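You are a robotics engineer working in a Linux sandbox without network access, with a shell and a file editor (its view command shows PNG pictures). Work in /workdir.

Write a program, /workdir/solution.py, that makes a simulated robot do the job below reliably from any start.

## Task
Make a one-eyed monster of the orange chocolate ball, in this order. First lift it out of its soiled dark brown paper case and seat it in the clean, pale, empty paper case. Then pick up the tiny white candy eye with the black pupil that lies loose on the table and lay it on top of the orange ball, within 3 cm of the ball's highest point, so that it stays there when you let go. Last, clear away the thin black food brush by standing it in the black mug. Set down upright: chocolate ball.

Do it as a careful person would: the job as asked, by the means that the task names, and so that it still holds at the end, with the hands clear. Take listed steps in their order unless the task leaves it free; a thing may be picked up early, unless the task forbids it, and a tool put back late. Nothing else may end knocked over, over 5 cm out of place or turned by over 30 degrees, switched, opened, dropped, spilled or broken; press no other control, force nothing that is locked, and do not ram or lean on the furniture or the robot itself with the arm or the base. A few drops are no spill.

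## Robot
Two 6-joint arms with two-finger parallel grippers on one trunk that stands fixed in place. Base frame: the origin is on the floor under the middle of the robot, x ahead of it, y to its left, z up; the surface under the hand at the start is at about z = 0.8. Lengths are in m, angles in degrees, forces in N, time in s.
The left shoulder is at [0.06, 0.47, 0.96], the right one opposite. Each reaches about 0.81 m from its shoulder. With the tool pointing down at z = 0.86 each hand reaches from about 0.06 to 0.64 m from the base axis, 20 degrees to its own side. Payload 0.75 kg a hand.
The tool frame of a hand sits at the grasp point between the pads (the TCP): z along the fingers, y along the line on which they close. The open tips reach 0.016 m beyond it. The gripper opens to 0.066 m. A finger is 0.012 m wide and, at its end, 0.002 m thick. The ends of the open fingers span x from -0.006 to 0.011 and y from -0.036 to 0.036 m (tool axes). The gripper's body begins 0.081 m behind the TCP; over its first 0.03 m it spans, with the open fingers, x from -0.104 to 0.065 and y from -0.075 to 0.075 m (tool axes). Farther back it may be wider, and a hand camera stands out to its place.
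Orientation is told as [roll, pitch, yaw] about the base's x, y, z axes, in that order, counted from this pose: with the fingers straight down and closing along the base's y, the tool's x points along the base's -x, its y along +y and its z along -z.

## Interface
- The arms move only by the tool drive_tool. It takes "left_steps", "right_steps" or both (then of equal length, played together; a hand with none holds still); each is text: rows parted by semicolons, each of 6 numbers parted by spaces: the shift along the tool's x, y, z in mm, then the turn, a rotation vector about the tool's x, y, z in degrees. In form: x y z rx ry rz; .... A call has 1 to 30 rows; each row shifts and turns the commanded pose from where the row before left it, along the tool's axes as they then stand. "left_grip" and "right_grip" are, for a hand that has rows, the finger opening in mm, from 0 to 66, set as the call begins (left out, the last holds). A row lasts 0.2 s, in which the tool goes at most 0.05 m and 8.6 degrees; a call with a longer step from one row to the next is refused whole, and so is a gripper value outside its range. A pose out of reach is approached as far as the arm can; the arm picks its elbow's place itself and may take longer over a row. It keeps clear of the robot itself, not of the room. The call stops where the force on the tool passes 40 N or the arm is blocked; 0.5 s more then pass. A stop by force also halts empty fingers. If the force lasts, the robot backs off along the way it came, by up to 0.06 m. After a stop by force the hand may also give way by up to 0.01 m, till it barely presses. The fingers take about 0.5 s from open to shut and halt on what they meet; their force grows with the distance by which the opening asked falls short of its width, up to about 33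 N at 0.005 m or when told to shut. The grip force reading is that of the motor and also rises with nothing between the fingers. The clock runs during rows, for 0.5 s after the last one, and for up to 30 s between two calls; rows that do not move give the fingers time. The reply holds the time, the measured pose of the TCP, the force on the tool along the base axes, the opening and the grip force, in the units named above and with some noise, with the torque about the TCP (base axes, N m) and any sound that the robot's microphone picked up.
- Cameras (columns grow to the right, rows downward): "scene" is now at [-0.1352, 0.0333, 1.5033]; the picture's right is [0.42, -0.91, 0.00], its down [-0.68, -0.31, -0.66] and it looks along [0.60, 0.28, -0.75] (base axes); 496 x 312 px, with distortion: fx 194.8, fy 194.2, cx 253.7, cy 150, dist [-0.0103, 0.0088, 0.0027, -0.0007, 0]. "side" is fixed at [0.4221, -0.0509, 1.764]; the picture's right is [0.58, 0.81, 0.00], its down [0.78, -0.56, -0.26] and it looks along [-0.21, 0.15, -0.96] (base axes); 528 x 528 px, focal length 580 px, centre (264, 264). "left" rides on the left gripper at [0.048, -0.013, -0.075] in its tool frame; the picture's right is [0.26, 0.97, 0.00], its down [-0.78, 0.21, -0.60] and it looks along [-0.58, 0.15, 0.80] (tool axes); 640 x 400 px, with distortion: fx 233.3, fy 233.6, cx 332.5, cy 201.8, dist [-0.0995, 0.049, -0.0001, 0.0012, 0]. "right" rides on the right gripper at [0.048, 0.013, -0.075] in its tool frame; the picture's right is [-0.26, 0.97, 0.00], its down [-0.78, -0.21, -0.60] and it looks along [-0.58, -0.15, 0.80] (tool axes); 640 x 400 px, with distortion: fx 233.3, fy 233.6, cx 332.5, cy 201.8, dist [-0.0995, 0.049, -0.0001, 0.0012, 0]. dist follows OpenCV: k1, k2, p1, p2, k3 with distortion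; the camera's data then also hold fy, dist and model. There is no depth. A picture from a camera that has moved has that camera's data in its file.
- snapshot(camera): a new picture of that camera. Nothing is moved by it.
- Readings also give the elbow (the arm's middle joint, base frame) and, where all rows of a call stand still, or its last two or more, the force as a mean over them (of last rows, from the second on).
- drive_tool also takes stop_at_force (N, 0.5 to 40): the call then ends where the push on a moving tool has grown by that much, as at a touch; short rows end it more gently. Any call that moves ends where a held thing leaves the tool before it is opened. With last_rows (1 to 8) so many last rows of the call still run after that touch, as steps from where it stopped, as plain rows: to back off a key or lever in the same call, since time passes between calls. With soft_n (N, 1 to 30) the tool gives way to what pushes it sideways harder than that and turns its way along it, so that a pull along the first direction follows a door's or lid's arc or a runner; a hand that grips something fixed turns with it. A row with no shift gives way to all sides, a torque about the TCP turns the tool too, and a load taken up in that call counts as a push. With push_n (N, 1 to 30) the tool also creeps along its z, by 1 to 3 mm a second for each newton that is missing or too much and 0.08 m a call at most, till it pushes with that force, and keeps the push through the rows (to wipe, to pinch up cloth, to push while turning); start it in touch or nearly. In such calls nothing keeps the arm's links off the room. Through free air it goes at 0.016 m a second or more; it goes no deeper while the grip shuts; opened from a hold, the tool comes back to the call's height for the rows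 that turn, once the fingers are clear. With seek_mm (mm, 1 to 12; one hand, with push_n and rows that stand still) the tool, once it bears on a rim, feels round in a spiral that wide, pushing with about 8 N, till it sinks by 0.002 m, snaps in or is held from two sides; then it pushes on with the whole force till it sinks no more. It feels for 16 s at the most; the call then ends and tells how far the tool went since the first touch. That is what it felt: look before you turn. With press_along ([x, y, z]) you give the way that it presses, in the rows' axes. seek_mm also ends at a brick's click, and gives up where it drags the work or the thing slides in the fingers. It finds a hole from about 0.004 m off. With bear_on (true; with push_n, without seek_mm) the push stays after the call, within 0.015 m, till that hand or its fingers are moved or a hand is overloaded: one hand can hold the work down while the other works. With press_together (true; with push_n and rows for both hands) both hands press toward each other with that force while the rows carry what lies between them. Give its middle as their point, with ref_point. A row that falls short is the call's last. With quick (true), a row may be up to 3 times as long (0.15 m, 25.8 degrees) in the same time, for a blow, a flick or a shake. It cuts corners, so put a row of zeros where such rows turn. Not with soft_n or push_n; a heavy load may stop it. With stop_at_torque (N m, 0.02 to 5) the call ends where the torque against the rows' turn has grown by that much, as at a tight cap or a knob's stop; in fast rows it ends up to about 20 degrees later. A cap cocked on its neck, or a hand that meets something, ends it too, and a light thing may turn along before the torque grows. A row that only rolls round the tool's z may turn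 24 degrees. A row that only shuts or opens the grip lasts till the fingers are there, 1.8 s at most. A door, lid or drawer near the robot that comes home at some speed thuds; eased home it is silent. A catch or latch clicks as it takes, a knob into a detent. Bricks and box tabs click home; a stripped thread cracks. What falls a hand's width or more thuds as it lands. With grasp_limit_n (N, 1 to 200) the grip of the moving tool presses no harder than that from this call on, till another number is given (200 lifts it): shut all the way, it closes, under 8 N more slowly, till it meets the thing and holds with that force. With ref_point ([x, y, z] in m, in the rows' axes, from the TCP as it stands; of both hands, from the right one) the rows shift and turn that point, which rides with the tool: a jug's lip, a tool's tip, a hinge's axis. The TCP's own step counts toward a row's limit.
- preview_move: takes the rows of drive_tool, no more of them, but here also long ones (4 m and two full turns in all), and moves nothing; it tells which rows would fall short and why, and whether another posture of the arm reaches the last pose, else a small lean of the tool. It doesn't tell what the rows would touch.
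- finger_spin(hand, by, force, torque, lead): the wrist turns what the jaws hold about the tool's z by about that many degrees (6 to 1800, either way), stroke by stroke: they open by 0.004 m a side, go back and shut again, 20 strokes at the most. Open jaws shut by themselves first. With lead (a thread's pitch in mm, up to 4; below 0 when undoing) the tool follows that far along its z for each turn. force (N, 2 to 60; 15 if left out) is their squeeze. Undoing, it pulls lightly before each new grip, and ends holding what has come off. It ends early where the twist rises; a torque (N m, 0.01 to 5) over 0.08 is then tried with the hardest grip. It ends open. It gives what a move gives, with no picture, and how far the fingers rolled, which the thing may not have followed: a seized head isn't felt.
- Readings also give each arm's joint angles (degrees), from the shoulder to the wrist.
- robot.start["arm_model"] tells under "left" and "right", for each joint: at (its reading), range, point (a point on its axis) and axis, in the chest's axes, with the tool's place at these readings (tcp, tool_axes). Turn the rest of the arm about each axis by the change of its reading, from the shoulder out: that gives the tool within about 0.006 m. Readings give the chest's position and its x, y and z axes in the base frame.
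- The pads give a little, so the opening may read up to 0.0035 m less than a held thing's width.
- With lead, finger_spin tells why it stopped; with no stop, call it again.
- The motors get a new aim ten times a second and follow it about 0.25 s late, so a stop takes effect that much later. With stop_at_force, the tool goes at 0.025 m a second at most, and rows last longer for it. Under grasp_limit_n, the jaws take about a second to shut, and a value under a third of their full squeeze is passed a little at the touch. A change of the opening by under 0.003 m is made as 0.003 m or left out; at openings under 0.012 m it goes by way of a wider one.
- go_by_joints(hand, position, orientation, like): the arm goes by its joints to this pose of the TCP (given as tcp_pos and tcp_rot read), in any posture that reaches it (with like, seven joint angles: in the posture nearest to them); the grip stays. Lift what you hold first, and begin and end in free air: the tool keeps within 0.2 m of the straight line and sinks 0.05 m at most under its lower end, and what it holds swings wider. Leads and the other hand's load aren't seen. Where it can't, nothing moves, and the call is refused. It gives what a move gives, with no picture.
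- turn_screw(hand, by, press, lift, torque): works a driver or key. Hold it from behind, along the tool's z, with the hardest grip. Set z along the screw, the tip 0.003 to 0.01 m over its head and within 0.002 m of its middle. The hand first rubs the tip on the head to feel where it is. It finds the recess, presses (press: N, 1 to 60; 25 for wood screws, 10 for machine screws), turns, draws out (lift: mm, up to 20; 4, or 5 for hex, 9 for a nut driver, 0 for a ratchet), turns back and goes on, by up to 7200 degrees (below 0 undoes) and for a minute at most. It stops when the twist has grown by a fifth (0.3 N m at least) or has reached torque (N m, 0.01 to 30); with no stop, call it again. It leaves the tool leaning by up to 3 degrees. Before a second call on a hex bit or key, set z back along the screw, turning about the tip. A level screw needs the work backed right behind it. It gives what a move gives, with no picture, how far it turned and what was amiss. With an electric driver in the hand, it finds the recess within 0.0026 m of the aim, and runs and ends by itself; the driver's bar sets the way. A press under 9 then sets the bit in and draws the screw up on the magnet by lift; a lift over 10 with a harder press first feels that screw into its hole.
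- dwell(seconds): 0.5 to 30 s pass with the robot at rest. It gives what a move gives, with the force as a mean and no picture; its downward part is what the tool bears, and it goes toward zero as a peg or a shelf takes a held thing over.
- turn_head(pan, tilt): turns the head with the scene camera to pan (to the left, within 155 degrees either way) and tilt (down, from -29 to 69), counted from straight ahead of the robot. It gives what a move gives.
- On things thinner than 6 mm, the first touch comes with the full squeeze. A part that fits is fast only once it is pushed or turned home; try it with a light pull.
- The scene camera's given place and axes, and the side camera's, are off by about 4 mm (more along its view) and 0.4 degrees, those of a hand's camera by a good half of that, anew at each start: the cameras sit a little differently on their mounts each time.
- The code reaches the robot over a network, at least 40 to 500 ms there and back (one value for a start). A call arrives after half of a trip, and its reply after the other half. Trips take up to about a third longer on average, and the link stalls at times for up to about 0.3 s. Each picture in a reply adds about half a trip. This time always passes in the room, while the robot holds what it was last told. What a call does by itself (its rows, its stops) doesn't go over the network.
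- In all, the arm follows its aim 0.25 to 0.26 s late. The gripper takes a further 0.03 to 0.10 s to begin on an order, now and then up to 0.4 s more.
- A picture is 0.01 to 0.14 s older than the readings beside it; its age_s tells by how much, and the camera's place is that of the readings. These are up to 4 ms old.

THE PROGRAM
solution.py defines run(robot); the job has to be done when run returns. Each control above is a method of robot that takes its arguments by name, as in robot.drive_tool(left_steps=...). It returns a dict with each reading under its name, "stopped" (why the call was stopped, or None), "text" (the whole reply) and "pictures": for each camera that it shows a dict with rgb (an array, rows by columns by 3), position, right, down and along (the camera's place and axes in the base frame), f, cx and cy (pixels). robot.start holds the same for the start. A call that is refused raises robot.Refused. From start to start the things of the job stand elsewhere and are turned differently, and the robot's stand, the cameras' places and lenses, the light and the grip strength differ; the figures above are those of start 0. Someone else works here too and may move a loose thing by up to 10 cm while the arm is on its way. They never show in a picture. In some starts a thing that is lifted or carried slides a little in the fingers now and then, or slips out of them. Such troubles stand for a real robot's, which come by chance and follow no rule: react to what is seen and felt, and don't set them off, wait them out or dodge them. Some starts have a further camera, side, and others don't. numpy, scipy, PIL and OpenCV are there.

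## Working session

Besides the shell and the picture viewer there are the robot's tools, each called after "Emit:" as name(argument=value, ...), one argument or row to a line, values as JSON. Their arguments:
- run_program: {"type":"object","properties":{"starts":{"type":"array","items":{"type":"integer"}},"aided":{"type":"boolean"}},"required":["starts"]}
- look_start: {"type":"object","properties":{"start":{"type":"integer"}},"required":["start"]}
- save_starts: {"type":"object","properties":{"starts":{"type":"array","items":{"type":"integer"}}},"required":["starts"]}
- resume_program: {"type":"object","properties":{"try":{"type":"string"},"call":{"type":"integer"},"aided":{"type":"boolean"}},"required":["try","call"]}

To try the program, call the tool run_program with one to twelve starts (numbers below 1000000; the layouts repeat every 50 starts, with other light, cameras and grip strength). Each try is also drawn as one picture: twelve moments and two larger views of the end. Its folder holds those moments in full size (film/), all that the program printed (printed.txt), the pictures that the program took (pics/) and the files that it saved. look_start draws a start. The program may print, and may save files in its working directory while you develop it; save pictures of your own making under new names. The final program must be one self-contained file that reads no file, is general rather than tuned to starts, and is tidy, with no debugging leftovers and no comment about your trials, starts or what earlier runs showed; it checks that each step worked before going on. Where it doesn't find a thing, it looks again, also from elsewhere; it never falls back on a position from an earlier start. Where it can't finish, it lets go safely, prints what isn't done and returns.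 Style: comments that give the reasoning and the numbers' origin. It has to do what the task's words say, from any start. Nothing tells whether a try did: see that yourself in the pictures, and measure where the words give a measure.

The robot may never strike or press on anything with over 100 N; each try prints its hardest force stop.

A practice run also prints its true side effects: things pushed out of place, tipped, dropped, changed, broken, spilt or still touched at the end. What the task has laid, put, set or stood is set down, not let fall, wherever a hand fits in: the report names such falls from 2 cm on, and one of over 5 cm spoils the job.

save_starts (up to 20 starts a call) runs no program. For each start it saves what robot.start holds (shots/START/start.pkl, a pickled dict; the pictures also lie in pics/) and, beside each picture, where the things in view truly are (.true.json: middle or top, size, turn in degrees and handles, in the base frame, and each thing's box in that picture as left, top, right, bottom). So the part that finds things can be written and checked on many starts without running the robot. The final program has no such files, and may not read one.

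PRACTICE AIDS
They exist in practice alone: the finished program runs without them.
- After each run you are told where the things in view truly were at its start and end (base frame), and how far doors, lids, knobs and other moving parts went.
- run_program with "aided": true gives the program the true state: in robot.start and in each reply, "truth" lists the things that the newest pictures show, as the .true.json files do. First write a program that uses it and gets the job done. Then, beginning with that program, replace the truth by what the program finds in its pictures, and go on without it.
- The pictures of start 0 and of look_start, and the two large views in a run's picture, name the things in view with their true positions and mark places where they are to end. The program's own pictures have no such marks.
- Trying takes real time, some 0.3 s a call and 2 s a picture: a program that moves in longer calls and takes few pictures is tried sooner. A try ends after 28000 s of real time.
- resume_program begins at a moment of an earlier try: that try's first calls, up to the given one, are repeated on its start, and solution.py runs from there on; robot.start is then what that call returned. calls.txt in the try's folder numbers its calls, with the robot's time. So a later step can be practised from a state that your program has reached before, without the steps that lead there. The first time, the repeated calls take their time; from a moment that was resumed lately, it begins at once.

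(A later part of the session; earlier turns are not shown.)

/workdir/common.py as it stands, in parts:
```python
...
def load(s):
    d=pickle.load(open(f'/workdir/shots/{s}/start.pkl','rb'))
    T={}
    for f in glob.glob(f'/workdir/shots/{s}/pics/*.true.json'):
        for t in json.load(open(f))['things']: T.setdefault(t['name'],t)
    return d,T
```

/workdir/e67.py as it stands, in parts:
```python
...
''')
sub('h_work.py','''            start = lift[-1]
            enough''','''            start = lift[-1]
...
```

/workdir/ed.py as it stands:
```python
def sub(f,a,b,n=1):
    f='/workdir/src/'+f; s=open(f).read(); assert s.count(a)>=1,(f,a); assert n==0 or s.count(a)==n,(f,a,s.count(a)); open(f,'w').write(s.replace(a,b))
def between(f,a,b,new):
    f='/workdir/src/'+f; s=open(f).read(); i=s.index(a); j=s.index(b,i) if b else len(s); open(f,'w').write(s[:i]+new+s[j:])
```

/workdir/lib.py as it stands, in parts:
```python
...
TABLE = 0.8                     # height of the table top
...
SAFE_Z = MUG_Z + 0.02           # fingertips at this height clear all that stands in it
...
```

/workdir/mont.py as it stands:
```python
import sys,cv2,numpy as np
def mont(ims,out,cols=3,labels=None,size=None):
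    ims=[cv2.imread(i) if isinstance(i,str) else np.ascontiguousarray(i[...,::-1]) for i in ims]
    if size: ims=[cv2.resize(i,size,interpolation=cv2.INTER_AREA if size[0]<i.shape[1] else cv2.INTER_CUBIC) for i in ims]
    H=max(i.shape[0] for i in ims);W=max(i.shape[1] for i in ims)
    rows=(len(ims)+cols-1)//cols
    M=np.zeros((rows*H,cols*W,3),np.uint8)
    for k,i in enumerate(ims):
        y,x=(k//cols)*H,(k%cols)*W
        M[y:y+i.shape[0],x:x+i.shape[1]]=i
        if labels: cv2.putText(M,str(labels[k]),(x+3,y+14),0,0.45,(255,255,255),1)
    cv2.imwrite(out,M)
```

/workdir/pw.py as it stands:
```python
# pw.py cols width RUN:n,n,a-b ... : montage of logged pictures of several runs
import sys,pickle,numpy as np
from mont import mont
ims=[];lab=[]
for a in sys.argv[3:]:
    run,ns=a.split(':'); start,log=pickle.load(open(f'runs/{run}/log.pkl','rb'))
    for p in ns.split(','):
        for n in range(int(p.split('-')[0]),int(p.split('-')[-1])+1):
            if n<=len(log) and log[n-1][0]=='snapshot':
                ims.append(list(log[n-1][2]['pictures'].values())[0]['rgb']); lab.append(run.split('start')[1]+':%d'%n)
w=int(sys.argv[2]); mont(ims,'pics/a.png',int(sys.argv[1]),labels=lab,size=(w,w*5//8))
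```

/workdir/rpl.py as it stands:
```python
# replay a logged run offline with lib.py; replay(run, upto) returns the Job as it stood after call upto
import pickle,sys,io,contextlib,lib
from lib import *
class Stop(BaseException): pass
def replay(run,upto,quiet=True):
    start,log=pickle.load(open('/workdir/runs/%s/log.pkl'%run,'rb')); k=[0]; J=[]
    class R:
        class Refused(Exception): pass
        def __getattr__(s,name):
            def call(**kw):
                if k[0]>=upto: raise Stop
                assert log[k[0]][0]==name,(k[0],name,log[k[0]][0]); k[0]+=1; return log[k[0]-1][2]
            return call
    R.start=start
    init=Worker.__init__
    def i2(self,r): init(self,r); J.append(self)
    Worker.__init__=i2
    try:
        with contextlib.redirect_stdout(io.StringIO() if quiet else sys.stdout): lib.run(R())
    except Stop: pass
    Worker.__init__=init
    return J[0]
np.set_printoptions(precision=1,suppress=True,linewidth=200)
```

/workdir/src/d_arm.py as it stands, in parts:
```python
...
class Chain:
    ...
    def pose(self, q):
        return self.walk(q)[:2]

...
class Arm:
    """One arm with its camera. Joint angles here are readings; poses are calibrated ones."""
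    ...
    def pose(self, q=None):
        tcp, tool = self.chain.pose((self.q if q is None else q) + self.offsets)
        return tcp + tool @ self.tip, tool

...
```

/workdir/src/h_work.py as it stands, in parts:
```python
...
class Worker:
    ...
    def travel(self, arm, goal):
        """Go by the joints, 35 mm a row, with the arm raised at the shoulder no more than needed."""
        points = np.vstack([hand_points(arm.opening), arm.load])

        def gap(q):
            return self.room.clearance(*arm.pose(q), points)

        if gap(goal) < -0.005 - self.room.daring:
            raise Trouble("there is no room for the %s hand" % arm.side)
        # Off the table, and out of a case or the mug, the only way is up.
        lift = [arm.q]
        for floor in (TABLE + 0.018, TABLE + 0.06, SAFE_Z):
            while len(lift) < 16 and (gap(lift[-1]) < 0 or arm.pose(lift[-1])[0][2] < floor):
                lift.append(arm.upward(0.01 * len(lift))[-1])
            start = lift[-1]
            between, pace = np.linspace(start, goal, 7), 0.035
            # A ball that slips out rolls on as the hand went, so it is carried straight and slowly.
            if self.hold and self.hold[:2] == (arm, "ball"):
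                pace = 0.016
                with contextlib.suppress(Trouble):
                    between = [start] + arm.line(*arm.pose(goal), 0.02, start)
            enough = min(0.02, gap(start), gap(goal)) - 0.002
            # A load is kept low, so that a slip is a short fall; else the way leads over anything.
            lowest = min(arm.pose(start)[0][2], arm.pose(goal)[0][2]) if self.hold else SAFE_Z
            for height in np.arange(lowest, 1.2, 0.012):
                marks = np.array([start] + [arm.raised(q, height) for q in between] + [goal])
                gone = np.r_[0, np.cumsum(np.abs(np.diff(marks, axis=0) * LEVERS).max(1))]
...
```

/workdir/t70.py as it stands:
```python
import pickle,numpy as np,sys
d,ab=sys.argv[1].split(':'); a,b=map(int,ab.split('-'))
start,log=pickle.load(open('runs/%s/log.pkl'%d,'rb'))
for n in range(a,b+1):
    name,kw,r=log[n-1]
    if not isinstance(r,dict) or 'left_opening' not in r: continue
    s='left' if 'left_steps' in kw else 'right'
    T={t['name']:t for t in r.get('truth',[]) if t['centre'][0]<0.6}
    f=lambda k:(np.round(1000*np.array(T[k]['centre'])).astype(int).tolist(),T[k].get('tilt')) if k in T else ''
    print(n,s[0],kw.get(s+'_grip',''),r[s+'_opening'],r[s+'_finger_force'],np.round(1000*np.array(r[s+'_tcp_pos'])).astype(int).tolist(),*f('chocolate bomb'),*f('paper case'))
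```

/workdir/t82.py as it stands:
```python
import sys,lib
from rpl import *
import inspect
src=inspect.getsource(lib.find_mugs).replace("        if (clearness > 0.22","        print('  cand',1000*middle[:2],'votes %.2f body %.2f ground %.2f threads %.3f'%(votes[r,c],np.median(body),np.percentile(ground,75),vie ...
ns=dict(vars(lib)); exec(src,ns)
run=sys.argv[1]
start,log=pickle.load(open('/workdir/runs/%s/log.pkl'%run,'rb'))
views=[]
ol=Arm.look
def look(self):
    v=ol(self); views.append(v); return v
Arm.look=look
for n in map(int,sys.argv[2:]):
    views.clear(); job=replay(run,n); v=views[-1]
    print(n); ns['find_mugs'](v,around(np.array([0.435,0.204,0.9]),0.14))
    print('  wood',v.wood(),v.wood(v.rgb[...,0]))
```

Emit:
run_program(
  starts=[101,102,103,104,105,106,107,108,109,110,111,112],
)

```text
start 101: the program ran to its end; ended at 733 s after 394 calls; force stops 0; side effects: none; picture: runs/034_start101/film.png
truly, at the start (base frame, m): chocolate bomb middle [0.48, -0.09, 0.833], turned -90.0 degrees; paper case middle [0.458, 0.07, 0.814], turned -174.0 degrees; candy eye middle [0.445, -0.008, 0.802], turned -169.0 degrees; food brush middle [0.322, 0.027, 0.803], turned -125.0 degrees; mug middle [0.464, 0.215, 0.847], turned 43.0 degrees; round-tip piping bag middle [0.569, -0.488, 0.82]; soiled paper case middle [0.48, -0.09, 0.814], turned -90.0 degrees; teaspoon middle [0.63, -0.67, 0.807], turned 0.0 degrees
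truly, at the end (base frame, m): chocolate bomb middle [0.47, 0.086, 0.833], turned -80.0 degrees; paper case middle [0.471, 0.083, 0.814], turned -174.0 degrees; candy eye middle [0.472, 0.085, 0.867], turned 109.0 degrees; food brush middle [0.475, 0.194, 0.874], turned 132.0 degrees; mug middle [0.473, 0.224, 0.847], turned 52.0 degrees; round piping nozzle middle [0.572, -0.394, 0.814], turned -4.0 degrees; round-tip piping bag middle [0.569, -0.488, 0.82]; soiled paper case middle [0.48, -0.09, 0.814], turned -90.0 degrees; remote off button middle [0.616, 0.57, 0.815], slid to -0.0 (shut 0.0, open 0.002); candle remote middle [0.63, 0.57, 0.807], turned -90.0 degrees; grass piping nozzle middle [0.651, -0.394, 0.814], turned -177.0 degrees; remote on button middle [0.651, 0.57, 0.815], slid to -0.0 (shut 0.0, open 0.002)
truly, parts that move: right table drawer slides from 0 (shut) to 360 (open) mm: 0 at the start, 0 to 0 on the way, 0 at the end; remote off button slides from 0 (shut) to 2 (open) mm: -0 at the start, -0 to -0 on the way, -0 at the end; left table drawer slides from 0 (shut) to 360 (open) mm: 0 at the start, 0 to 0 on the way, 0 at the end; remote on button slides from 0 (shut) to 2 (open) mm: -0 at the start, -0 to -0 on the way, -0 at the end; string lights switch slides from -12 (shut) to 0 (open) mm: -0 at the start, -0 to -0 on the way, -0 at the end
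 87 Trouble: the left arm was stopped: stopped in row 14 (left hand): the held thing left the tool; the commanded pose is now the measured one
259 Trouble: neither hand can take the eye to its place
263 Trouble: neither hand can take the eye to its place
266 Trouble: neither hand can take the eye to its place
281 Trouble: the eye isn't where it was
287 Trouble: the ball has moved
363 Trouble: the mug isn't where it was
372 Trouble: the mug isn't where it was
381 Trouble: the mug isn't where it was
393 All done.

start 102: the program ran to its end; ended at 245 s after 130 calls; force stops 0; side effects: none; picture: runs/034_start102/film.png
truly, at the start (base frame, m): chocolate bomb middle [0.48, -0.09, 0.833], turned -90.0 degrees; paper case middle [0.472, 0.062, 0.814], turned 48.0 degrees; candy eye middle [0.359, -0.075, 0.802], turned 108.0 degrees; food brush middle [0.388, 0.076, 0.803], turned -91.0 degrees; mug middle [0.443, 0.227, 0.847], turned -153.0 degrees; soiled paper case middle [0.48, -0.09, 0.814], turned -90.0 degrees
truly, at the end (base frame, m): chocolate bomb middle [0.473, 0.065, 0.833], turned -70.0 degrees; paper case middle [0.472, 0.062, 0.814], turned 48.0 degrees; candy eye middle [0.474, 0.064, 0.867], turned 127.0 degrees; food brush middle [0.472, 0.251, 0.875], turned -131.0 degrees; mug middle [0.443, 0.227, 0.847], turned -153.0 degrees; round piping nozzle middle [0.572, -0.394, 0.814], turned -4.0 degrees; round-tip piping bag middle [0.569, -0.488, 0.82]; soiled paper case middle [0.48, -0.09, 0.814], turned -90.0 degrees; candle remote middle [0.63, 0.57, 0.807], turned -90.0 degrees; grass piping nozzle middle [0.651, -0.394, 0.814], turned -177.0 degrees; left table drawer middle [0.521, 0.37, 0.683], slid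 to 0.0 (shut 0.0, open 0.36); right table drawer middle [0.521, -0.27, 0.683], slid to 0.0 (shut 0.0, open 0.36)
truly, parts that move: right table drawer slides from 0 (shut) to 360 (open) mm: 0 at the start, 0 to 0 on the way, 0 at the end; left table drawer slides from 0 (shut) to 360 (open) mm: 0 at the start, 0 to 0 on the way, 0 at the end; remote off button slides from 0 (shut) to 2 (open) mm: -0 at the start, -0 to -0 on the way, -0 at the end; remote on button slides from 0 (shut) to 2 (open) mm: -0 at the start, -0 to -0 on the way, -0 at the end; string lights switch slides from -12 (shut) to 0 (open) mm: -0 at the start, -0 to -0 on the way, -0 at the end
129 All done.

start 103: the program ran to its end; ended at 245 s after 135 calls; force stops 0; side effects: none; picture: runs/034_start103/film.png
truly, at the start (base frame, m): chocolate bomb middle [0.43, -0.09, 0.833], turned -90.0 degrees; paper case middle [0.397, 0.07, 0.814], turned 30.0 degrees; candy eye middle [0.249, -0.105, 0.802], turned -56.0 degrees; food brush middle [0.318, 0.017, 0.803], turned -84.0 degrees; mug middle [0.38, 0.238, 0.847], turned -156.0 degrees; soiled paper case middle [0.43, -0.09, 0.814], turned -90.0 degrees; skeleton hand ornament middle [0.648, 0.218, 0.821], turned -90.0 degrees; chocolate bomb with eyes middle [0.661, 0.053, 0.833], turned -90.0 degrees
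truly, at the end (base frame, m): chocolate bomb middle [0.399, 0.071, 0.833], turned -78.0 degrees; paper case middle [0.397, 0.07, 0.814], turned 30.0 degrees; candy eye middle [0.397, 0.071, 0.867], turned -35.0 degrees; food brush middle [0.401, 0.265, 0.875], turned -109.0 degrees; mug middle [0.38, 0.238, 0.847], turned -156.0 degrees; round piping nozzle middle [0.522, -0.394, 0.814], turned -4.0 degrees; round-tip piping bag middle [0.519, -0.488, 0.82]; soiled paper case middle [0.43, -0.09, 0.814], turned -90.0 degrees; candle remote middle [0.58, 0.57, 0.807], turned -90.0 degrees; grass piping nozzle middle [0.601, -0.394, 0.814], turned -177.0 degrees; grass-tip piping bag middle [0.602, -0.488, 0.821]; left table drawer middle [0.471, 0.37, 0.683], slid to 0.0 (shut 0.0, open 0.36); right table drawer middle [0.471, -0.27, 0.683], slid to 0.0 (shut 0.0, open 0.36); sponge middle [0.545, 0.72, 0.816]
truly, parts that move: right table drawer slides from 0 (shut) to 360 (open) mm: 0 at the start, 0 to 0 on the way, 0 at the end; left table drawer slides from 0 (shut) to 360 (open) mm: 0 at the start, 0 to 0 on the way, 0 at the end; remote off button slides from 0 (shut) to 2 (open) mm: -0 at the start, -0 to -0 on the way, -0 at the end; remote on button slides from 0 (shut) to 2 (open) mm: -0 at the start, -0 to -0 on the way, -0 at the end; string lights switch slides from -12 (shut) to 0 (open) mm: -0 at the start, -0 to -0 on the way, -0 at the end
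134 All done.

start 104: the program ran to its end; ended at 283 s after 131 calls; force stops 0; side effects: none; picture: runs/034_start104/film.png
truly, at the start (base frame, m): chocolate bomb middle [0.48, -0.09, 0.833], turned -90.0 degrees; paper case middle [0.449, 0.045, 0.814], turned -71.0 degrees; candy eye middle [0.323, -0.011, 0.802], turned -53.0 degrees; food brush middle [0.33, 0.2, 0.803], turned -142.0 degrees; mug middle [0.468, 0.299, 0.847], turned 113.0 degrees; soiled paper case middle [0.48, -0.09, 0.814], turned -90.0 degrees
truly, at the end (base frame, m): chocolate bomb middle [0.449, 0.044, 0.833], turned -79.0 degrees; paper case middle [0.449, 0.045, 0.814], turned -71.0 degrees; candy eye middle [0.449, 0.046, 0.867], turned -41.0 degrees; food brush middle [0.484, 0.301, 0.874], turned -119.0 degrees; mug middle [0.468, 0.299, 0.847], turned 113.0 degrees; round piping nozzle middle [0.572, -0.394, 0.814], turned -4.0 degrees; round-tip piping bag middle [0.569, -0.488, 0.82]; soiled paper case middle [0.473, -0.054, 0.814], turned -86.0 degrees; grass piping nozzle middle [0.651, -0.394, 0.814], turned -177.0 degrees; candle remote middle [0.63, 0.57, 0.807], turned -90.0 degrees; grass-tip piping bag middle [0.652, -0.488, 0.821]; right table drawer middle [0.521, -0.27, 0.683], slid to 0.0 (shut 0.0, open 0.36); left table drawer middle [0.521, 0.37, 0.683], slid to 0.0 (shut 0.0, open 0.36)
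truly, parts that move: right table drawer slides from 0 (shut) to 360 (open) mm: 0 at the start, 0 to 0 on the way, 0 at the end; left table drawer slides from 0 (shut) to 360 (open) mm: 0 at the start, 0 to 0 on the way, 0 at the end; remote off button slides from 0 (shut) to 2 (open) mm: -0 at the start, -0 to -0 on the way, -0 at the end; remote on button slides from 0 (shut) to 2 (open) mm: -0 at the start, -0 to -0 on the way, -0 at the end; string lights switch slides from -12 (shut) to 0 (open) mm: -0 at the start, -0 to -0 on the way, -0 at the end
130 All done.

start 105: the program ran to its end; ended at 258 s after 127 calls; force stops 0; side effects: none; picture: runs/034_start105/film.png
truly, at the start (base frame, m): chocolate bomb middle [0.43, -0.09, 0.833], turned -90.0 degrees; paper case middle [0.424, 0.089, 0.814], turned -113.0 degrees; candy eye middle [0.278, -0.086, 0.802], turned -160.0 degrees; food brush middle [0.281, 0.181, 0.803], turned -78.0 degrees; mug middle [0.421, 0.244, 0.847], turned 59.0 degrees; soiled paper case middle [0.43, -0.09, 0.814], turned -90.0 degrees; left eye of the bomb middle [0.655, 0.06, 0.866], turned -79.0 degrees
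truly, at the end (base frame, m): chocolate bomb middle [0.421, 0.086, 0.833], turned -59.0 degrees; paper case middle [0.423, 0.088, 0.814], turned -113.0 degrees; candy eye middle [0.416, 0.086, 0.867], turned -138.0 degrees; food brush middle [0.418, 0.249, 0.875], turned -110.0 degrees; mug middle [0.421, 0.244, 0.847], turned 59.0 degrees; round piping nozzle middle [0.522, -0.394, 0.814], turned -4.0 degrees; round-tip piping bag middle [0.519, -0.488, 0.82]; soiled paper case middle [0.43, -0.09, 0.814], turned -90.0 degrees; grass piping nozzle middle [0.601, -0.394, 0.814], turned -177.0 degrees; candle remote middle [0.58, 0.57, 0.807], turned -90.0 degrees; grass-tip piping bag middle [0.602, -0.488, 0.821]; right table drawer middle [0.471, -0.27, 0.683], slid to 0.0 (shut 0.0, open 0.36); left table drawer middle [0.471, 0.37, 0.683], slid to 0.0 (shut 0.0, open 0.36); sponge middle [0.545, 0.72, 0.816]
truly, parts that move: right table drawer slides from 0 (shut) to 360 (open) mm: 0 at the start, 0 to 0 on the way, 0 at the end; left table drawer slides from 0 (shut) to 360 (open) mm: 0 at the start, 0 to 0 on the way, 0 at the end; remote off button slides from 0 (shut) to 2 (open) mm: -0 at the start, -0 to -0 on the way, -0 at the end; remote on button slides from 0 (shut) to 2 (open) mm: -0 at the start, -0 to -0 on the way, -0 at the end; string lights switch slides from -12 (shut) to 0 (open) mm: -0 at the start, -0 to -0 on the way, -0 at the end
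126 All done.

start 106: the program ran to its end; ended at 220 s after 128 calls; force stops 0; side effects: none; picture: runs/034_start106/film.png
truly, at the start (base frame, m): chocolate bomb middle [0.48, -0.04, 0.833], turned -90.0 degrees; paper case middle [0.448, 0.076, 0.814], turned -179.0 degrees; candy eye middle [0.316, 0.109, 0.802], turned 76.0 degrees; food brush middle [0.354, 0.205, 0.803], turned -91.0 degrees; mug middle [0.478, 0.257, 0.847], turned -74.0 degrees; soiled paper case middle [0.48, -0.04, 0.814], turned -90.0 degrees; skeleton hand ornament middle [0.698, 0.268, 0.821], turned -90.0 degrees
truly, at the end (base frame, m): chocolate bomb middle [0.449, 0.077, 0.833], turned -81.0 degrees; paper case middle [0.448, 0.076, 0.814], turned -179.0 degrees; candy eye middle [0.448, 0.079, 0.867], turned 86.0 degrees; food brush middle [0.48, 0.263, 0.869], turned -46.0 degrees; mug middle [0.478, 0.257, 0.847], turned -74.0 degrees; round piping nozzle middle [0.572, -0.344, 0.814], turned -4.0 degrees; round-tip piping bag middle [0.569, -0.438, 0.82]; grass piping nozzle middle [0.651, -0.344, 0.814], turned -177.0 degrees; soiled paper case middle [0.48, -0.04, 0.814], turned -90.0 degrees; grass-tip piping bag middle [0.652, -0.438, 0.821]; left table drawer middle [0.521, 0.42, 0.683], slid to 0.0 (shut 0.0, open 0.36)
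truly, parts that move: left table drawer slides from 0 (shut) to 360 (open) mm: 0 at the start, 0 to 0 on the way, 0 at the end; right table drawer slides from 0 (shut) to 360 (open) mm: 0 at the start, 0 to 0 on the way, 0 at the end; remote off button slides from 0 (shut) to 2 (open) mm: -0 at the start, -0 to -0 on the way, -0 at the end; remote on button slides from 0 (shut) to 2 (open) mm: -0 at the start, -0 to -0 on the way, -0 at the end
127 All done.

start 107: the program ran to its end; ended at 232 s after 132 calls; force stops 0; side effects: none; picture: runs/034_start107/film.png
truly, at the start (base frame, m): chocolate bomb middle [0.43, -0.09, 0.833], turned -90.0 degrees; paper case middle [0.395, 0.032, 0.814], turned -3.0 degrees; candy eye middle [0.281, 0.002, 0.802], turned 89.0 degrees; food brush middle [0.269, 0.118, 0.803], turned 59.0 degrees; mug middle [0.424, 0.298, 0.847], turned -175.0 degrees; soiled paper case middle [0.43, -0.09, 0.814], turned -90.0 degrees; left eye of the bomb middle [0.656, 0.06, 0.866], turned -79.0 degrees
truly, at the end (base frame, m): chocolate bomb middle [0.392, 0.031, 0.833], turned -80.0 degrees; paper case middle [0.395, 0.032, 0.814], turned -3.0 degrees; candy eye middle [0.394, 0.029, 0.867], turned 100.0 degrees; food brush middle [0.445, 0.321, 0.875], turned -98.0 degrees; mug middle [0.424, 0.298, 0.847], turned -175.0 degrees; round piping nozzle middle [0.522, -0.394, 0.814], turned -4.0 degrees; round-tip piping bag middle [0.519, -0.488, 0.82]; soiled paper case middle [0.43, -0.09, 0.814], turned -90.0 degrees; grass piping nozzle middle [0.601, -0.394, 0.814], turned -177.0 degrees; candle remote middle [0.58, 0.57, 0.807], turned -90.0 degrees; grass-tip piping bag middle [0.602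, -0.488, 0.821]; right table drawer middle [0.471, -0.27, 0.683], slid to 0.0 (shut 0.0, open 0.36); left table drawer middle [0.471, 0.37, 0.683], slid to 0.0 (shut 0.0, open 0.36); sponge middle [0.545, 0.72, 0.816]
truly, parts that move: right table drawer slides from 0 (shut) to 360 (open) mm: 0 at the start, 0 to 0 on the way, 0 at the end; left table drawer slides from 0 (shut) to 360 (open) mm: 0 at the start, 0 to 0 on the way, 0 at the end; remote off button slides from 0 (shut) to 2 (open) mm: -0 at the start, -0 to -0 on the way, -0 at the end; remote on button slides from 0 (shut) to 2 (open) mm: -0 at the start, -0 to -0 on the way, -0 at the end; string lights switch slides from -12 (shut) to 0 (open) mm: -0 at the start, -0 to -0 on the way, -0 at the end
131 All done.

start 108: the program ran to its end; ended at 269 s after 132 calls; force stops 0; side effects: none; picture: runs/034_start108/film.png
truly, at the start (base frame, m): chocolate bomb middle [0.43, -0.14, 0.833], turned -90.0 degrees; paper case middle [0.397, -0.017, 0.814], turned -96.0 degrees; candy eye middle [0.299, -0.144, 0.802], turned 12.0 degrees; food brush middle [0.287, -0.022, 0.803], turned -106.0 degrees; mug middle [0.403, 0.171, 0.847], turned -98.0 degrees; soiled paper case middle [0.43, -0.14, 0.814], turned -90.0 degrees; left eye of the bomb middle [0.655, 0.01, 0.866], turned -79.0 degrees; right eye of the bomb middle [0.663, -0.007, 0.866], turned -116.0 degrees
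truly, at the end (base frame, m): chocolate bomb middle [0.397, -0.018, 0.833], turned -78.0 degrees; paper case middle [0.397, -0.017, 0.814], turned -96.0 degrees; candy eye middle [0.397, -0.019, 0.867], turned 15.0 degrees; food brush middle [0.412, 0.208, 0.874], turned -115.0 degrees; mug middle [0.402, 0.171, 0.847], turned -98.0 degrees; round piping nozzle middle [0.522, -0.444, 0.814], turned -4.0 degrees; soiled paper case middle [0.43, -0.14, 0.814], turned -90.0 degrees; remote off button middle [0.566, 0.52, 0.815], slid to -0.0 (shut 0.0, open 0.002); round-tip piping bag middle [0.519, -0.538, 0.82]; candle remote middle [0.58, 0.52, 0.807], turned -90.0 degrees; remote on button middle [0.601, 0.52, 0.815], slid to -0.0 (shut 0.0, open 0.002); grass piping nozzle middle [0.601, -0.444, 0.814], turned -177.0 degrees; sponge middle [0.545, 0.67, 0.816]; right table drawer middle [0.471, -0.32, 0.683], slid to 0.0 (shut 0.0, open 0.36); grass-tip piping bag middle [0.602, -0.538, 0.821]; left table drawer middle [0.471, 0.32, 0.683], slid to 0.0 (shut 0.0, open 0.36)
truly, parts that move: right table drawer slides from 0 (shut) to 360 (open) mm: 0 at the start, 0 to 0 on the way, 0 at the end; remote off button slides from 0 (shut) to 2 (open) mm: -0 at the start, -0 to -0 on the way, -0 at the end; left table drawer slides from 0 (shut) to 360 (open) mm: 0 at the start, 0 to 0 on the way, 0 at the end; remote on button slides from 0 (shut) to 2 (open) mm: -0 at the start, -0 to -0 on the way, -0 at the end; dial turns from 0 (shut) to 355 (open) degrees: 0 at the start, 0 to 0 on the way, 0 at the end; string lights switch slides from -12 (shut) to 0 (open) mm: -0 at the start, -0 to -0 on the way, -0 at the end
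131 All done.

start 109: the program ran to its end; ended at 249 s after 129 calls; force stops 0; side effects: none; picture: runs/034_start109/film.png
truly, at the start (base frame, m): chocolate bomb middle [0.43, -0.09, 0.833], turned -90.0 degrees; paper case middle [0.407, 0.074, 0.814], turned -72.0 degrees; candy eye middle [0.244, -0.076, 0.802], turned -97.0 degrees; food brush middle [0.293, 0.12, 0.803], turned -127.0 degrees; mug middle [0.331, 0.291, 0.847], turned 86.0 degrees; soiled paper case middle [0.43, -0.09, 0.814], turned -90.0 degrees; left eye of the bomb middle [0.655, 0.06, 0.866], turned -79.0 degrees; right eye of the bomb middle [0.663, 0.044, 0.866], turned -116.0 degrees
truly, at the end (base frame, m): chocolate bomb middle [0.407, 0.074, 0.833], turned -79.0 degrees; paper case middle [0.407, 0.074, 0.814], turned -72.0 degrees; candy eye middle [0.405, 0.073, 0.867], turned -84.0 degrees; food brush middle [0.331, 0.285, 0.869], turned 83.0 degrees; mug middle [0.331, 0.291, 0.847], turned 86.0 degrees; round piping nozzle middle [0.522, -0.394, 0.814], turned -4.0 degrees; round-tip piping bag middle [0.519, -0.488, 0.82]; soiled paper case middle [0.43, -0.09, 0.814], turned -90.0 degrees; grass piping nozzle middle [0.601, -0.394, 0.814], turned -177.0 degrees; candle remote middle [0.58, 0.57, 0.807], turned -90.0 degrees; grass-tip piping bag middle [0.602, -0.488, 0.821]; right table drawer middle [0.471, -0.27, 0.683], slid to 0.0 (shut 0.0, open 0.36); left table drawer middle [0.471, 0.37, 0.683], slid to 0.0 (shut 0.0, open 0.36); sponge middle [0.545, 0.72, 0.816]
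truly, parts that move: right table drawer slides from 0 (shut) to 360 (open) mm: 0 at the start, 0 to 0 on the way, 0 at the end; left table drawer slides from 0 (shut) to 360 (open) mm: 0 at the start, 0 to 0 on the way, 0 at the end; remote off button slides from 0 (shut) to 2 (open) mm: -0 at the start, -0 to -0 on the way, -0 at the end; remote on button slides from 0 (shut) to 2 (open) mm: -0 at the start, -0 to -0 on the way, -0 at the end; string lights switch slides from -12 (shut) to 0 (open) mm: -0 at the start, -0 to -0 on the way, -0 at the end
128 All done.

start 110: the program ran to its end; ended at 244 s after 129 calls; force stops 0; side effects: none; picture: runs/034_start110/film.png
truly, at the start (base frame, m): chocolate bomb middle [0.43, -0.09, 0.833], turned -90.0 degrees; paper case middle [0.427, 0.068, 0.814], turned -154.0 degrees; candy eye middle [0.273, 0.009, 0.802], turned 160.0 degrees; food brush middle [0.269, 0.141, 0.803], turned 131.0 degrees; mug middle [0.356, 0.293, 0.847], turned -178.0 degrees; soiled paper case middle [0.43, -0.09, 0.814], turned -90.0 degrees
truly, at the end (base frame, m): chocolate bomb middle [0.427, 0.068, 0.833], turned -80.0 degrees; paper case middle [0.427, 0.068, 0.814], turned -154.0 degrees; candy eye middle [0.423, 0.07, 0.867], turned 177.0 degrees; food brush middle [0.385, 0.276, 0.875], turned 121.0 degrees; mug middle [0.356, 0.293, 0.847], turned -178.0 degrees; round piping nozzle middle [0.522, -0.394, 0.814], turned -4.0 degrees; round-tip piping bag middle [0.519, -0.488, 0.82]; soiled paper case middle [0.43, -0.09, 0.814], turned -90.0 degrees; grass piping nozzle middle [0.601, -0.394, 0.814], turned -177.0 degrees; candle remote middle [0.58, 0.57, 0.807], turned -90.0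 degrees; grass-tip piping bag middle [0.602, -0.488, 0.821]; right table drawer middle [0.471, -0.27, 0.683], slid to 0.0 (shut 0.0, open 0.36); left table drawer middle [0.471, 0.37, 0.683], slid to 0.0 (shut 0.0, open 0.36); sponge middle [0.545, 0.72, 0.816]
truly, parts that move: right table drawer slides from 0 (shut) to 360 (open) mm: 0 at the start, 0 to 0 on the way, 0 at the end; left table drawer slides from 0 (shut) to 360 (open) mm: 0 at the start, 0 to 0 on the way, 0 at the end; remote off button slides from 0 (shut) to 2 (open) mm: -0 at the start, -0 to -0 on the way, -0 at the end; remote on button slides from 0 (shut) to 2 (open) mm: -0 at the start, -0 to -0 on the way, -0 at the end; string lights switch slides from -12 (shut) to 0 (open) mm: -0 at the start, -0 to -0 on the way, -0 at the end
128 All done.

start 111: the program ran to its end; ended at 372 s after 230 calls; force stops 0; side effects: none; picture: runs/034_start111/film.png
truly, at the start (base frame, m): chocolate bomb middle [0.48, -0.04, 0.833], turned -90.0 degrees; paper case middle [0.439, 0.071, 0.814], turned -55.0 degrees; candy eye middle [0.355, 0.084, 0.802], turned 61.0 degrees; food brush middle [0.349, 0.226, 0.803], turned 48.0 degrees; mug middle [0.484, 0.306, 0.847], turned 76.0 degrees; soiled paper case middle [0.48, -0.04, 0.814], turned -90.0 degrees
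truly, at the end (base frame, m): chocolate bomb middle [0.436, 0.073, 0.833], turned -86.0 degrees; paper case middle [0.439, 0.071, 0.814], turned -55.0 degrees; candy eye middle [0.438, 0.07, 0.867], turned -109.0 degrees; food brush middle [0.485, 0.308, 0.874], turned -105.0 degrees; mug middle [0.484, 0.306, 0.847], turned 76.0 degrees; round piping nozzle middle [0.572, -0.344, 0.814], turned -4.0 degrees; round-tip piping bag middle [0.569, -0.438, 0.82]; grass piping nozzle middle [0.651, -0.344, 0.814], turned -177.0 degrees; grass-tip piping bag middle [0.652, -0.438, 0.821]; soiled paper case middle [0.48, -0.04, 0.814], turned -90.0 degrees; left table drawer middle [0.521, 0.42, 0.683], slid to 0.0 (shut 0.0, open 0.36)
truly, parts that move: left table drawer slides from 0 (shut) to 360 (open) mm: 0 at the start, 0 to 0 on the way, 0 at the end; right table drawer slides from 0 (shut) to 360 (open) mm: 0 at the start, 0 to 0 on the way, 0 at the end; remote off button slides from 0 (shut) to 2 (open) mm: -0 at the start, -0 to -0 on the way, -0 at the end; remote on button slides from 0 (shut) to 2 (open) mm: -0 at the start, -0 to -0 on the way, -0 at the end
 84 Trouble: the left arm was stopped: stopped in row 12 (left hand): the held thing left the tool; the commanded pose is now the measured one
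112 Trouble: the eye isn't where it was
229 All done.

start 112: the program ran to its end; ended at 243 s after 122 calls; force stops 0; side effects: none; picture: runs/034_start112/film.png
truly, at the start (base frame, m): chocolate bomb middle [0.48, -0.09, 0.833], turned -90.0 degrees; paper case middle [0.469, 0.039, 0.814], turned 131.0 degrees; candy eye middle [0.345, 0.024, 0.802], turned 170.0 degrees; food brush middle [0.325, 0.119, 0.803], turned -102.0 degrees; mug middle [0.454, 0.261, 0.847], turned -37.0 degrees; soiled paper case middle [0.48, -0.09, 0.814], turned -90.0 degrees
truly, at the end (base frame, m): chocolate bomb middle [0.469, 0.04, 0.833], turned -81.0 degrees; paper case middle [0.469, 0.039, 0.814], turned 131.0 degrees; candy eye middle [0.471, 0.04, 0.867], turned 179.0 degrees; food brush middle [0.444, 0.292, 0.875], turned -103.0 degrees; mug middle [0.454, 0.261, 0.847], turned -37.0 degrees; round piping nozzle middle [0.572, -0.394, 0.814], turned -4.0 degrees; round-tip piping bag middle [0.569, -0.488, 0.82]; soiled paper case middle [0.48, -0.09, 0.814], turned -90.0 degrees; grass piping nozzle middle [0.651, -0.394, 0.814], turned -177.0 degrees; candle remote middle [0.63, 0.57, 0.807], turned -90.0 degrees; right table drawer middle [0.521, -0.27, 0.683], slid to 0.0 (shut 0.0, open 0.36); grass-tip piping bag middle [0.652, -0.488, 0.821]
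truly, parts that move: right table drawer slides from 0 (shut) to 360 (open) mm: 0 at the start, 0 to 0 on the way, 0 at the end; left table drawer slides from 0 (shut) to 360 (open) mm: 0 at the start, 0 to 0 on the way, 0 at the end; remote off button slides from 0 (shut) to 2 (open) mm: -0 at the start, -0 to -0 on the way, -0 at the end; remote on button slides from 0 (shut) to 2 (open) mm: -0 at the start, -0 to -0 on the way, -0 at the end; string lights switch slides from -12 (shut) to 0 (open) mm: -0 at the start, -0 to -0 on the way, -0 at the end
121 All done.
```

```bash
cd /workdir; sed -n '/plan ball/,/plan eye/p' runs/034_start104/out.txt | cut -c1-150 | grep -v "mug"; timeout 100 python t70.py 034_start104:44-62 2>&1 | cut -c1-150 | head -50; python - <<'E'
import pickle
s,l=pickle.load(open('/workdir/runs/034_start104/log.pkl','rb'))
print([(k+1,c[1]['camera']) for k,c in enumerate(l) if c[0]=='snapshot' and 33<k<66])
E
```

```text
 34 # plan ball right 29.999999999999996 0.6858407346410207 30 0
 36 # sight clean case [array([-0.47,  0.31,  0.  ])]
 39 # sight ball [array([0.24, 0.46, 1.84]), array([0.39, 0.52, 1.74]), array([0.39, 0.51, 1.74])]
 42 # sight ball [array([-0.3 ,  0.58,  1.01]), array([-0.31,  0.58,  1.01]), array([-0.3 ,  0.59,  1.01])]
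 44 # miss [0.82 0.27 0.72]
 46 # grip ball 0.0621 15.8
 48 # in hand [ 3.5   0.13 -1.75] 0.0621 0.6
 48 # pleats 0.573268372962233 [-1.6 -0.9  0. ]
 50 # in hand [ 3.65 -0.03 -1.85] 0.0621 0.625
 52 # touch [-0.46 -0.8  -0.35] 0.0
 55 # in hand [ 1.21 -4.42  0.4 ] 0.0661 0.0
 57 # sight ball [array([-1.12, -2.33,  2.39]), array([-1.12, -2.33,  2.39]), array([-1.12, -2.33,  2.39])]
 57 # seated 0.6579062449601193 [-1.6  -0.2  -6.39] 0.8353870790773597
 57 # plan eye left 10.0 0.8838827956874459 10 0
44 r  0.0658 0.0 [471, -76, 845]
45 r 0 0.0621 15.9 [471, -76, 844]
46 r  0.0621 15.8 [471, -76, 844]
47 r  0.0621 15.9 [441, 56, 883]
49 r  0.0621 15.6 [440, 56, 861]
51 r  0.0621 15.8 [440, 57, 854]
52 r  0.0621 15.8 [440, 56, 852]
53 r 66 0.0661 0.0 [440, 56, 852]
54 r  0.0661 0.1 [442, 55, 897]
56 r  0.0661 0.1 [444, 32, 939]
58 r  0.0661 0.1 [311, -363, 1063]
59 l  0.0661 0.1 [438, 53, 953]
60 l 24 0.0244 0.1 [438, 52, 953]
[(36, 'right'), (37, 'scene'), (39, 'right'), (40, 'scene'), (42, 'right'), (48, 'right'), (50, 'right'), (55, 'right'), (57, 'right'), (61, 'left'), (62, 'scene'), (64, 'left'), (66, 'left')]
```

```bash
cd /workdir; timeout 100 python pw.py 3 426 034_start104:39,42,48,50,55,57
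```

```text
(no output)
```

View /workdir/pics/a.png

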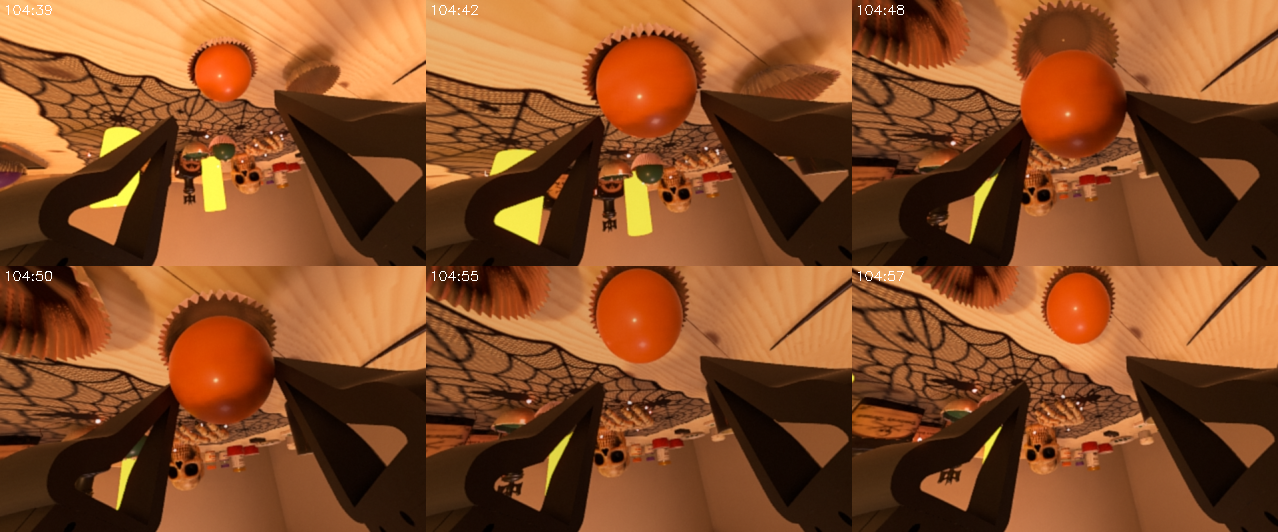

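```bash
cd /workdir; cat > t86.py <<'E'
import sys,re,lib
from rpl import *
of=Arm.follow
def follow(self,path,free=True):
    if len(self.load)>20 and len(path)>6:
        p0,t0=self.pose()
        B=np.array([1000*(self.pose(q)[0]+self.pose(q)[1]@self.load[:2].mean(0)) for q in [self.q]+list(path)])
        print(' ball z',B[:9,2],'aside',np.linalg.norm(B[:9,:2]-B[0,:2],axis=1),file=sys.stderr)
        of(self,path,free)
        print(' end miss',1000*(self.pose()[0]-self.pose(path[-1])[0]),file=sys.stderr)
        raise Stop
    return of(self,path,free)
Arm.follow=follow
for run in sys.argv[1:]:
    print(run,file=sys.stderr); replay(run,200)
E
timeout 500 python t86.py 034_start104 034_start102 034_start103 034_start106
```

```text
034_start104
 ball z [835.5 845.5 855.5 865.5 866.4 867.2 868.  868.7 869.4] aside [ 0.   0.   0.   0.  12.5 24.5 36.1 46.9 57.4]
 end miss [-1.2 -0.6 -1.2]
034_start102
 ball z [834.4 844.4 854.4 864.4 865.2 865.9 866.6 867.2 867.9] aside [ 0.   0.   0.   0.  10.7 21.2 31.2 40.9 50.1]
 end miss [-0.5 -1.5 -3.2]
034_start103
 ball z [833.6 843.6 853.6 863.6 873.6 873.7 873.8 873.9 874. ] aside [ 0.   0.   0.   0.   0.  11.7 23.  33.9 44.2]
 end miss [-2.4  0.8 -2. ]
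034_start106
 ball z [834.8 844.8 854.8 864.8 865.8 866.7 867.6 868.4 869.2] aside [ 0.   0.   0.   0.  11.3 22.1 32.6 42.4 52. ]
 end miss [-0.5 -0.5 -1.8]
```

```bash
cd /workdir; cat > e68.py <<'E'
from ed import *
sub('h_work.py','''        # Off the table, and out of a case or the mug, the only way is up.
        lift = [arm.q]
        for floor in (TABLE + 0.018, TABLE + 0.06, SAFE_Z):
''','''        # Off the table, and out of a case or the mug, the only way is up. The ball goes up by 40 mm,
        # so that it still clears the rims if it slides down in the fingers.
        lift, with_ball = [arm.q], self.hold is not None and self.hold[:2] == (arm, "ball")
        for floor in (TABLE + (0.064 if with_ball else 0.018), TABLE + 0.06, SAFE_Z):
''')
sub('h_work.py','''            if self.hold and self.hold[:2] == (arm, "ball"):
''','''            if with_ball:
''')
E
python e68.py; sed -n '/plan eye/,$p' runs/034_start101/out.txt | cut -c1-130 | grep -v "touch\|mug contrast\|sight mug\|blots \[\]" | sed 's/np.float64//g; s/array//g' | awk 'length>0' | head -90
```

```text
 66 # plan eye left 20.0 0.6382993788708441 20 0
 69 # sight ball [([-0.24,  0.25, -0.96]), ([-0.24,  0.25, -0.96]), ([-0.23,  0.24, -0.97])]
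 72 # sight ball [([ 0.64, -0.08,  0.21]), ([ 0.64, -0.1 ,  0.19]), ([ 0.64, -0.1 ,  0.19])]
 74 # sight eye [([ 2.11, -0.96, -0.  ])]
 78 # sight eye [([ 0.25, -0.04,  0.  ])]
 84 # eye miss [-1.26  0.13  0.46] 799.2736888297951 [(0.438567578792572), (0.5409221649169922)]
 86 # grip eye 0.0094 7.0
 86 # low route 8
 87 Trouble: the left arm was stopped: stopped in row 14 (left hand): the held thing left the tool; the commanded pose is now the 
 95 # sight ball [([-0.48, -0.05,  1.67]), ([-0.47, -0.04,  1.78]), ([-0.48, -0.07,  1.67])]
 95 # eye on ball 0.034725636 [-9.84 -6.01 34.11]
 97 # sight ball [([ 0.04,  0.32, -0.53]), ([ 0.05,  0.32, -0.51]), ([ 0.05,  0.31, -0.59])]
 97 # eye on ball 0.027982056 [-10.71  -9.86  32.93]
100 # sight ball [([-3.21,  0.47,  1.  ]), ([-3.22,  0.39,  1.03]), ([-3.21,  0.47,  0.99])]
100 # eye on ball 0.035826534 [  1.05 -13.81  33.23]
113 # search eye [(0.21342395186424257), ([492.  ,  25.58, 804.  ])]
153 # blots [((0.15247075259685516), ([548.19,  -7.66]))]
156 # blots [((0.2949751615524292), ([557.86, 176.2 ]))]
166 # blots [((0.1886819452047348), ([553.92,  97.93]))]
190 # blots [((0.23928238451480865), ([ 483.38, -108.15])), ((0.18126744031906128), ([568.82,  15.71
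196 # blots [((0.16732898354530334), ([574.03, 137.94])), ((0.16300633549690247), ([ 572.96, -105.76
207 # search eye [np.float32(0.3233009), ([467.4,  27.4, 804. ])]
207 # plan eye left 10.0 0.27038226192724235 10 0
210 # sight ball [([ 2.3 ,  2.12, -1.39]), ([ 2.3 ,  2.11, -1.41]), ([ 2.3 ,  2.11, -1.42])]
213 # sight ball [([ 0.07, -0.1 , -0.53]), ([ 0.07, -0.1 , -0.53]), ([ 0.07, -0.09, -0.52])]
215 # sight eye [([-0.6, -0.6,  0. ])]
220 # sight eye [([-0.6, -0.6,  0. ])]
227 # eye miss [ 0.1   1.34 -0.02] 799.2948525838029 [np.float32(0.21587424), np.float32(0.46055615)]
229 # grip eye 0.0097 12.4
229 # low route 7
231 # sight ball [([ 0.69, -0.08, -0.37]), ([ 0.7 , -0.09, -0.38]), ([ 0.7, -0.1, -0.4])]
237 # over ball [ 2.39 -0.94 -0.77] False
241 # over ball [-0.02  0.23  1.42] True
244 # over ball [-1.25  0.27  0.08] False
248 # sight ball [([-0.8 ,  0.06,  1.75]), ([-0.8 ,  0.05,  1.76]), ([-0.8 ,  0.08,  1.85])]
248 # eye on ball 0.030472875 [-9.84 -6.01 34.11]
250 # sight ball [([ 0.28,  0.64, -1.22]), ([ 0.3 ,  0.63, -1.29]), ([ 0.3 ,  0.62, -1.32])]
250 # eye on ball 0.029378563 [-10.71  -9.86  32.93]
252 # sight ball [([-0.57, -0.15, -0.1 ]), ([-0.57, -0.15, -0.1 ]), ([-0.57, -0.15, -0.1 ])]
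252 # eye on ball 0.032105982 [ -5.75 -15.58  31.94]
254 # search eye [np.float32(0.1777839), ([443.4, 137.8, 804. ])]
259 Trouble: neither hand can take the eye to its place
263 Trouble: neither hand can take the eye to its place
266 Trouble: neither hand can take the eye to its place
268 # plan eye left 25.0 -1.635671496040505 25 0
270 # sight ball [([ 1.07, -0.37, -1.1 ]), ([ 1.11, -0.4 , -1.14]), ([ 1.12, -0.4 , -1.14])]
273 # sight ball [([0.04, 0.58, 0.62]), ([0.04, 0.58, 0.63]), ([0.02, 0.59, 0.64])]
275 # sight eye [([-1.4,  1.8,  0. ])]
281 # sight eye []
281 Trouble: the eye isn't where it was
287 # sight ball [([ 12.8 , -11.93,   1.79]), ([ 12.82, -11.92,   1.87]), ([ 12.8 , -11.94,   1.78])]
287 Trouble: the ball has moved
292 # sight ball [([ 0.94,  0.88, -2.99]), ([ 0.96,  0.88, -3.01]), ([ 0.89,  0.89, -2.95])]
292 # eye on ball 0.027689636 [-16.29  -7.76  31.15]
294 # sight ball [([-0.81, -0.21,  1.47]), ([-0.8 , -0.22,  1.45]), ([-0.79, -0.22,  1.44])]
294 # eye on ball 0.032251984 [-11.65  -9.83  32.61]
297 # sight ball [([-3.39,  0.7 ,  2.46]), ([-3.4 ,  0.66,  2.48]), ([-3.4 ,  0.66,  2.48])]
297 # eye on ball 0.039091885 [  1.04 -14.74  32.83]
300 # search eye [np.float32(0.49822363), ([441.8, 138.6, 804. ])]
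300 # plan eye left 20.0 -0.7208123466132069 20 0
302 # sight ball [([ 2.89, -1.5 , -1.76]), ([ 2.89, -1.51, -1.78]), ([ 2.89, -1.51, -1.77])]
305 # sight ball [([ 0.12, -0.41, -0.39]), ([ 0.12, -0.41, -0.38]), ([ 0.12, -0.41, -0.38])]
307 # sight eye [([0.2, 0.2, 0. ])]
310 # sight eye [([-1.4,  0.2,  0. ])]
319 # eye miss [-0.5  -1.41  0.18] 799.4891860864461 [np.float32(0.50512105), np.float32(0.46283853)]
321 # grip eye 0.0094 16.6
321 # low route 10
323 # sight ball [([ 0.41,  1.47, -0.1 ]), ([ 0.43,  1.46, -0.1 ]), ([ 0.43,  1.47, -0.09])]
325 # over ball [-0.64  1.35 -1.46] False
328 # over ball [-0.35  1.1   0.18] False
332 # sight ball [([-0.14, -0.18,  0.75]), ([-0.14, -0.18,  0.74]), ([-0.14, -0.18,  0.78])]
332 # eye on ball 0.32682964 [ 2.08 -0.07 35.94]
334 # plan brush left 1.17 1 -1 10
336 # sight brush [([-0.85, -1.25,  0.  , -0.08, -1.79,  0.  ])]
340 # brush nearby 0.7373564 [-0.41  0.28 -0.  ]
348 # grip brush 0.0047 20.4
348 # plan standing 0.97
363 Trouble: the mug isn't where it was
370 # search mug 0.506709 [463. 210. 895.]
372 Trouble: the mug isn't where it was
379 # search mug 0.5138594 [464. 209. 895.]
381 Trouble: the mug isn't where it was
386 # search mug 0.5011601 [464. 210. 895.]
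388 # brush in mug 0.7496283
390 # sight ball [([ 0.62, -0.87, -0.23]), ([ 0.61, -0.86, -0.24]), ([ 0.62, -0.87, -0.25])]
390 # eye on ball 0.31202802 [ 2.08 -0.07 35.94]
393 All done.
```

```bash
cd /workdir; grep "mug" runs/034_start101/out.txt | tail -14 | cut -c1-140; sed -i 's/around(np.array(\[0.435,0.204,0.9\]),0.14)/around(job.room.at.get("mug",job.room.lost.get("mug")),0.14)/' t82.py; timeout 550 python t82.py 034_start101 363 2>&1 | tail -5; timeout 100 python pw.py 3 426 034_start101:363,370,388
```

```text
350 # mug contrast 0.9455562247081392
359 # sight mug []
359 # mug contrast 0.9488428310943364
363 # sight mug []
363 Trouble: the mug isn't where it was
370 # search mug 0.506709 [463. 210. 895.]
372 # sight mug []
372 Trouble: the mug isn't where it was
379 # search mug 0.5138594 [464. 209. 895.]
381 # sight mug []
381 Trouble: the mug isn't where it was
386 # search mug 0.5011601 [464. 210. 895.]
388 # sight mug [array([0., 1., 0.])]
388 # brush in mug 0.7496283
363
  cand [463. 210.] votes 0.84 body 0.34 ground 0.80 threads 0.050
  cand [464. 133.] votes 0.51 body 0.71 ground 0.91 threads 0.037
  wood 324.0 191.0
```

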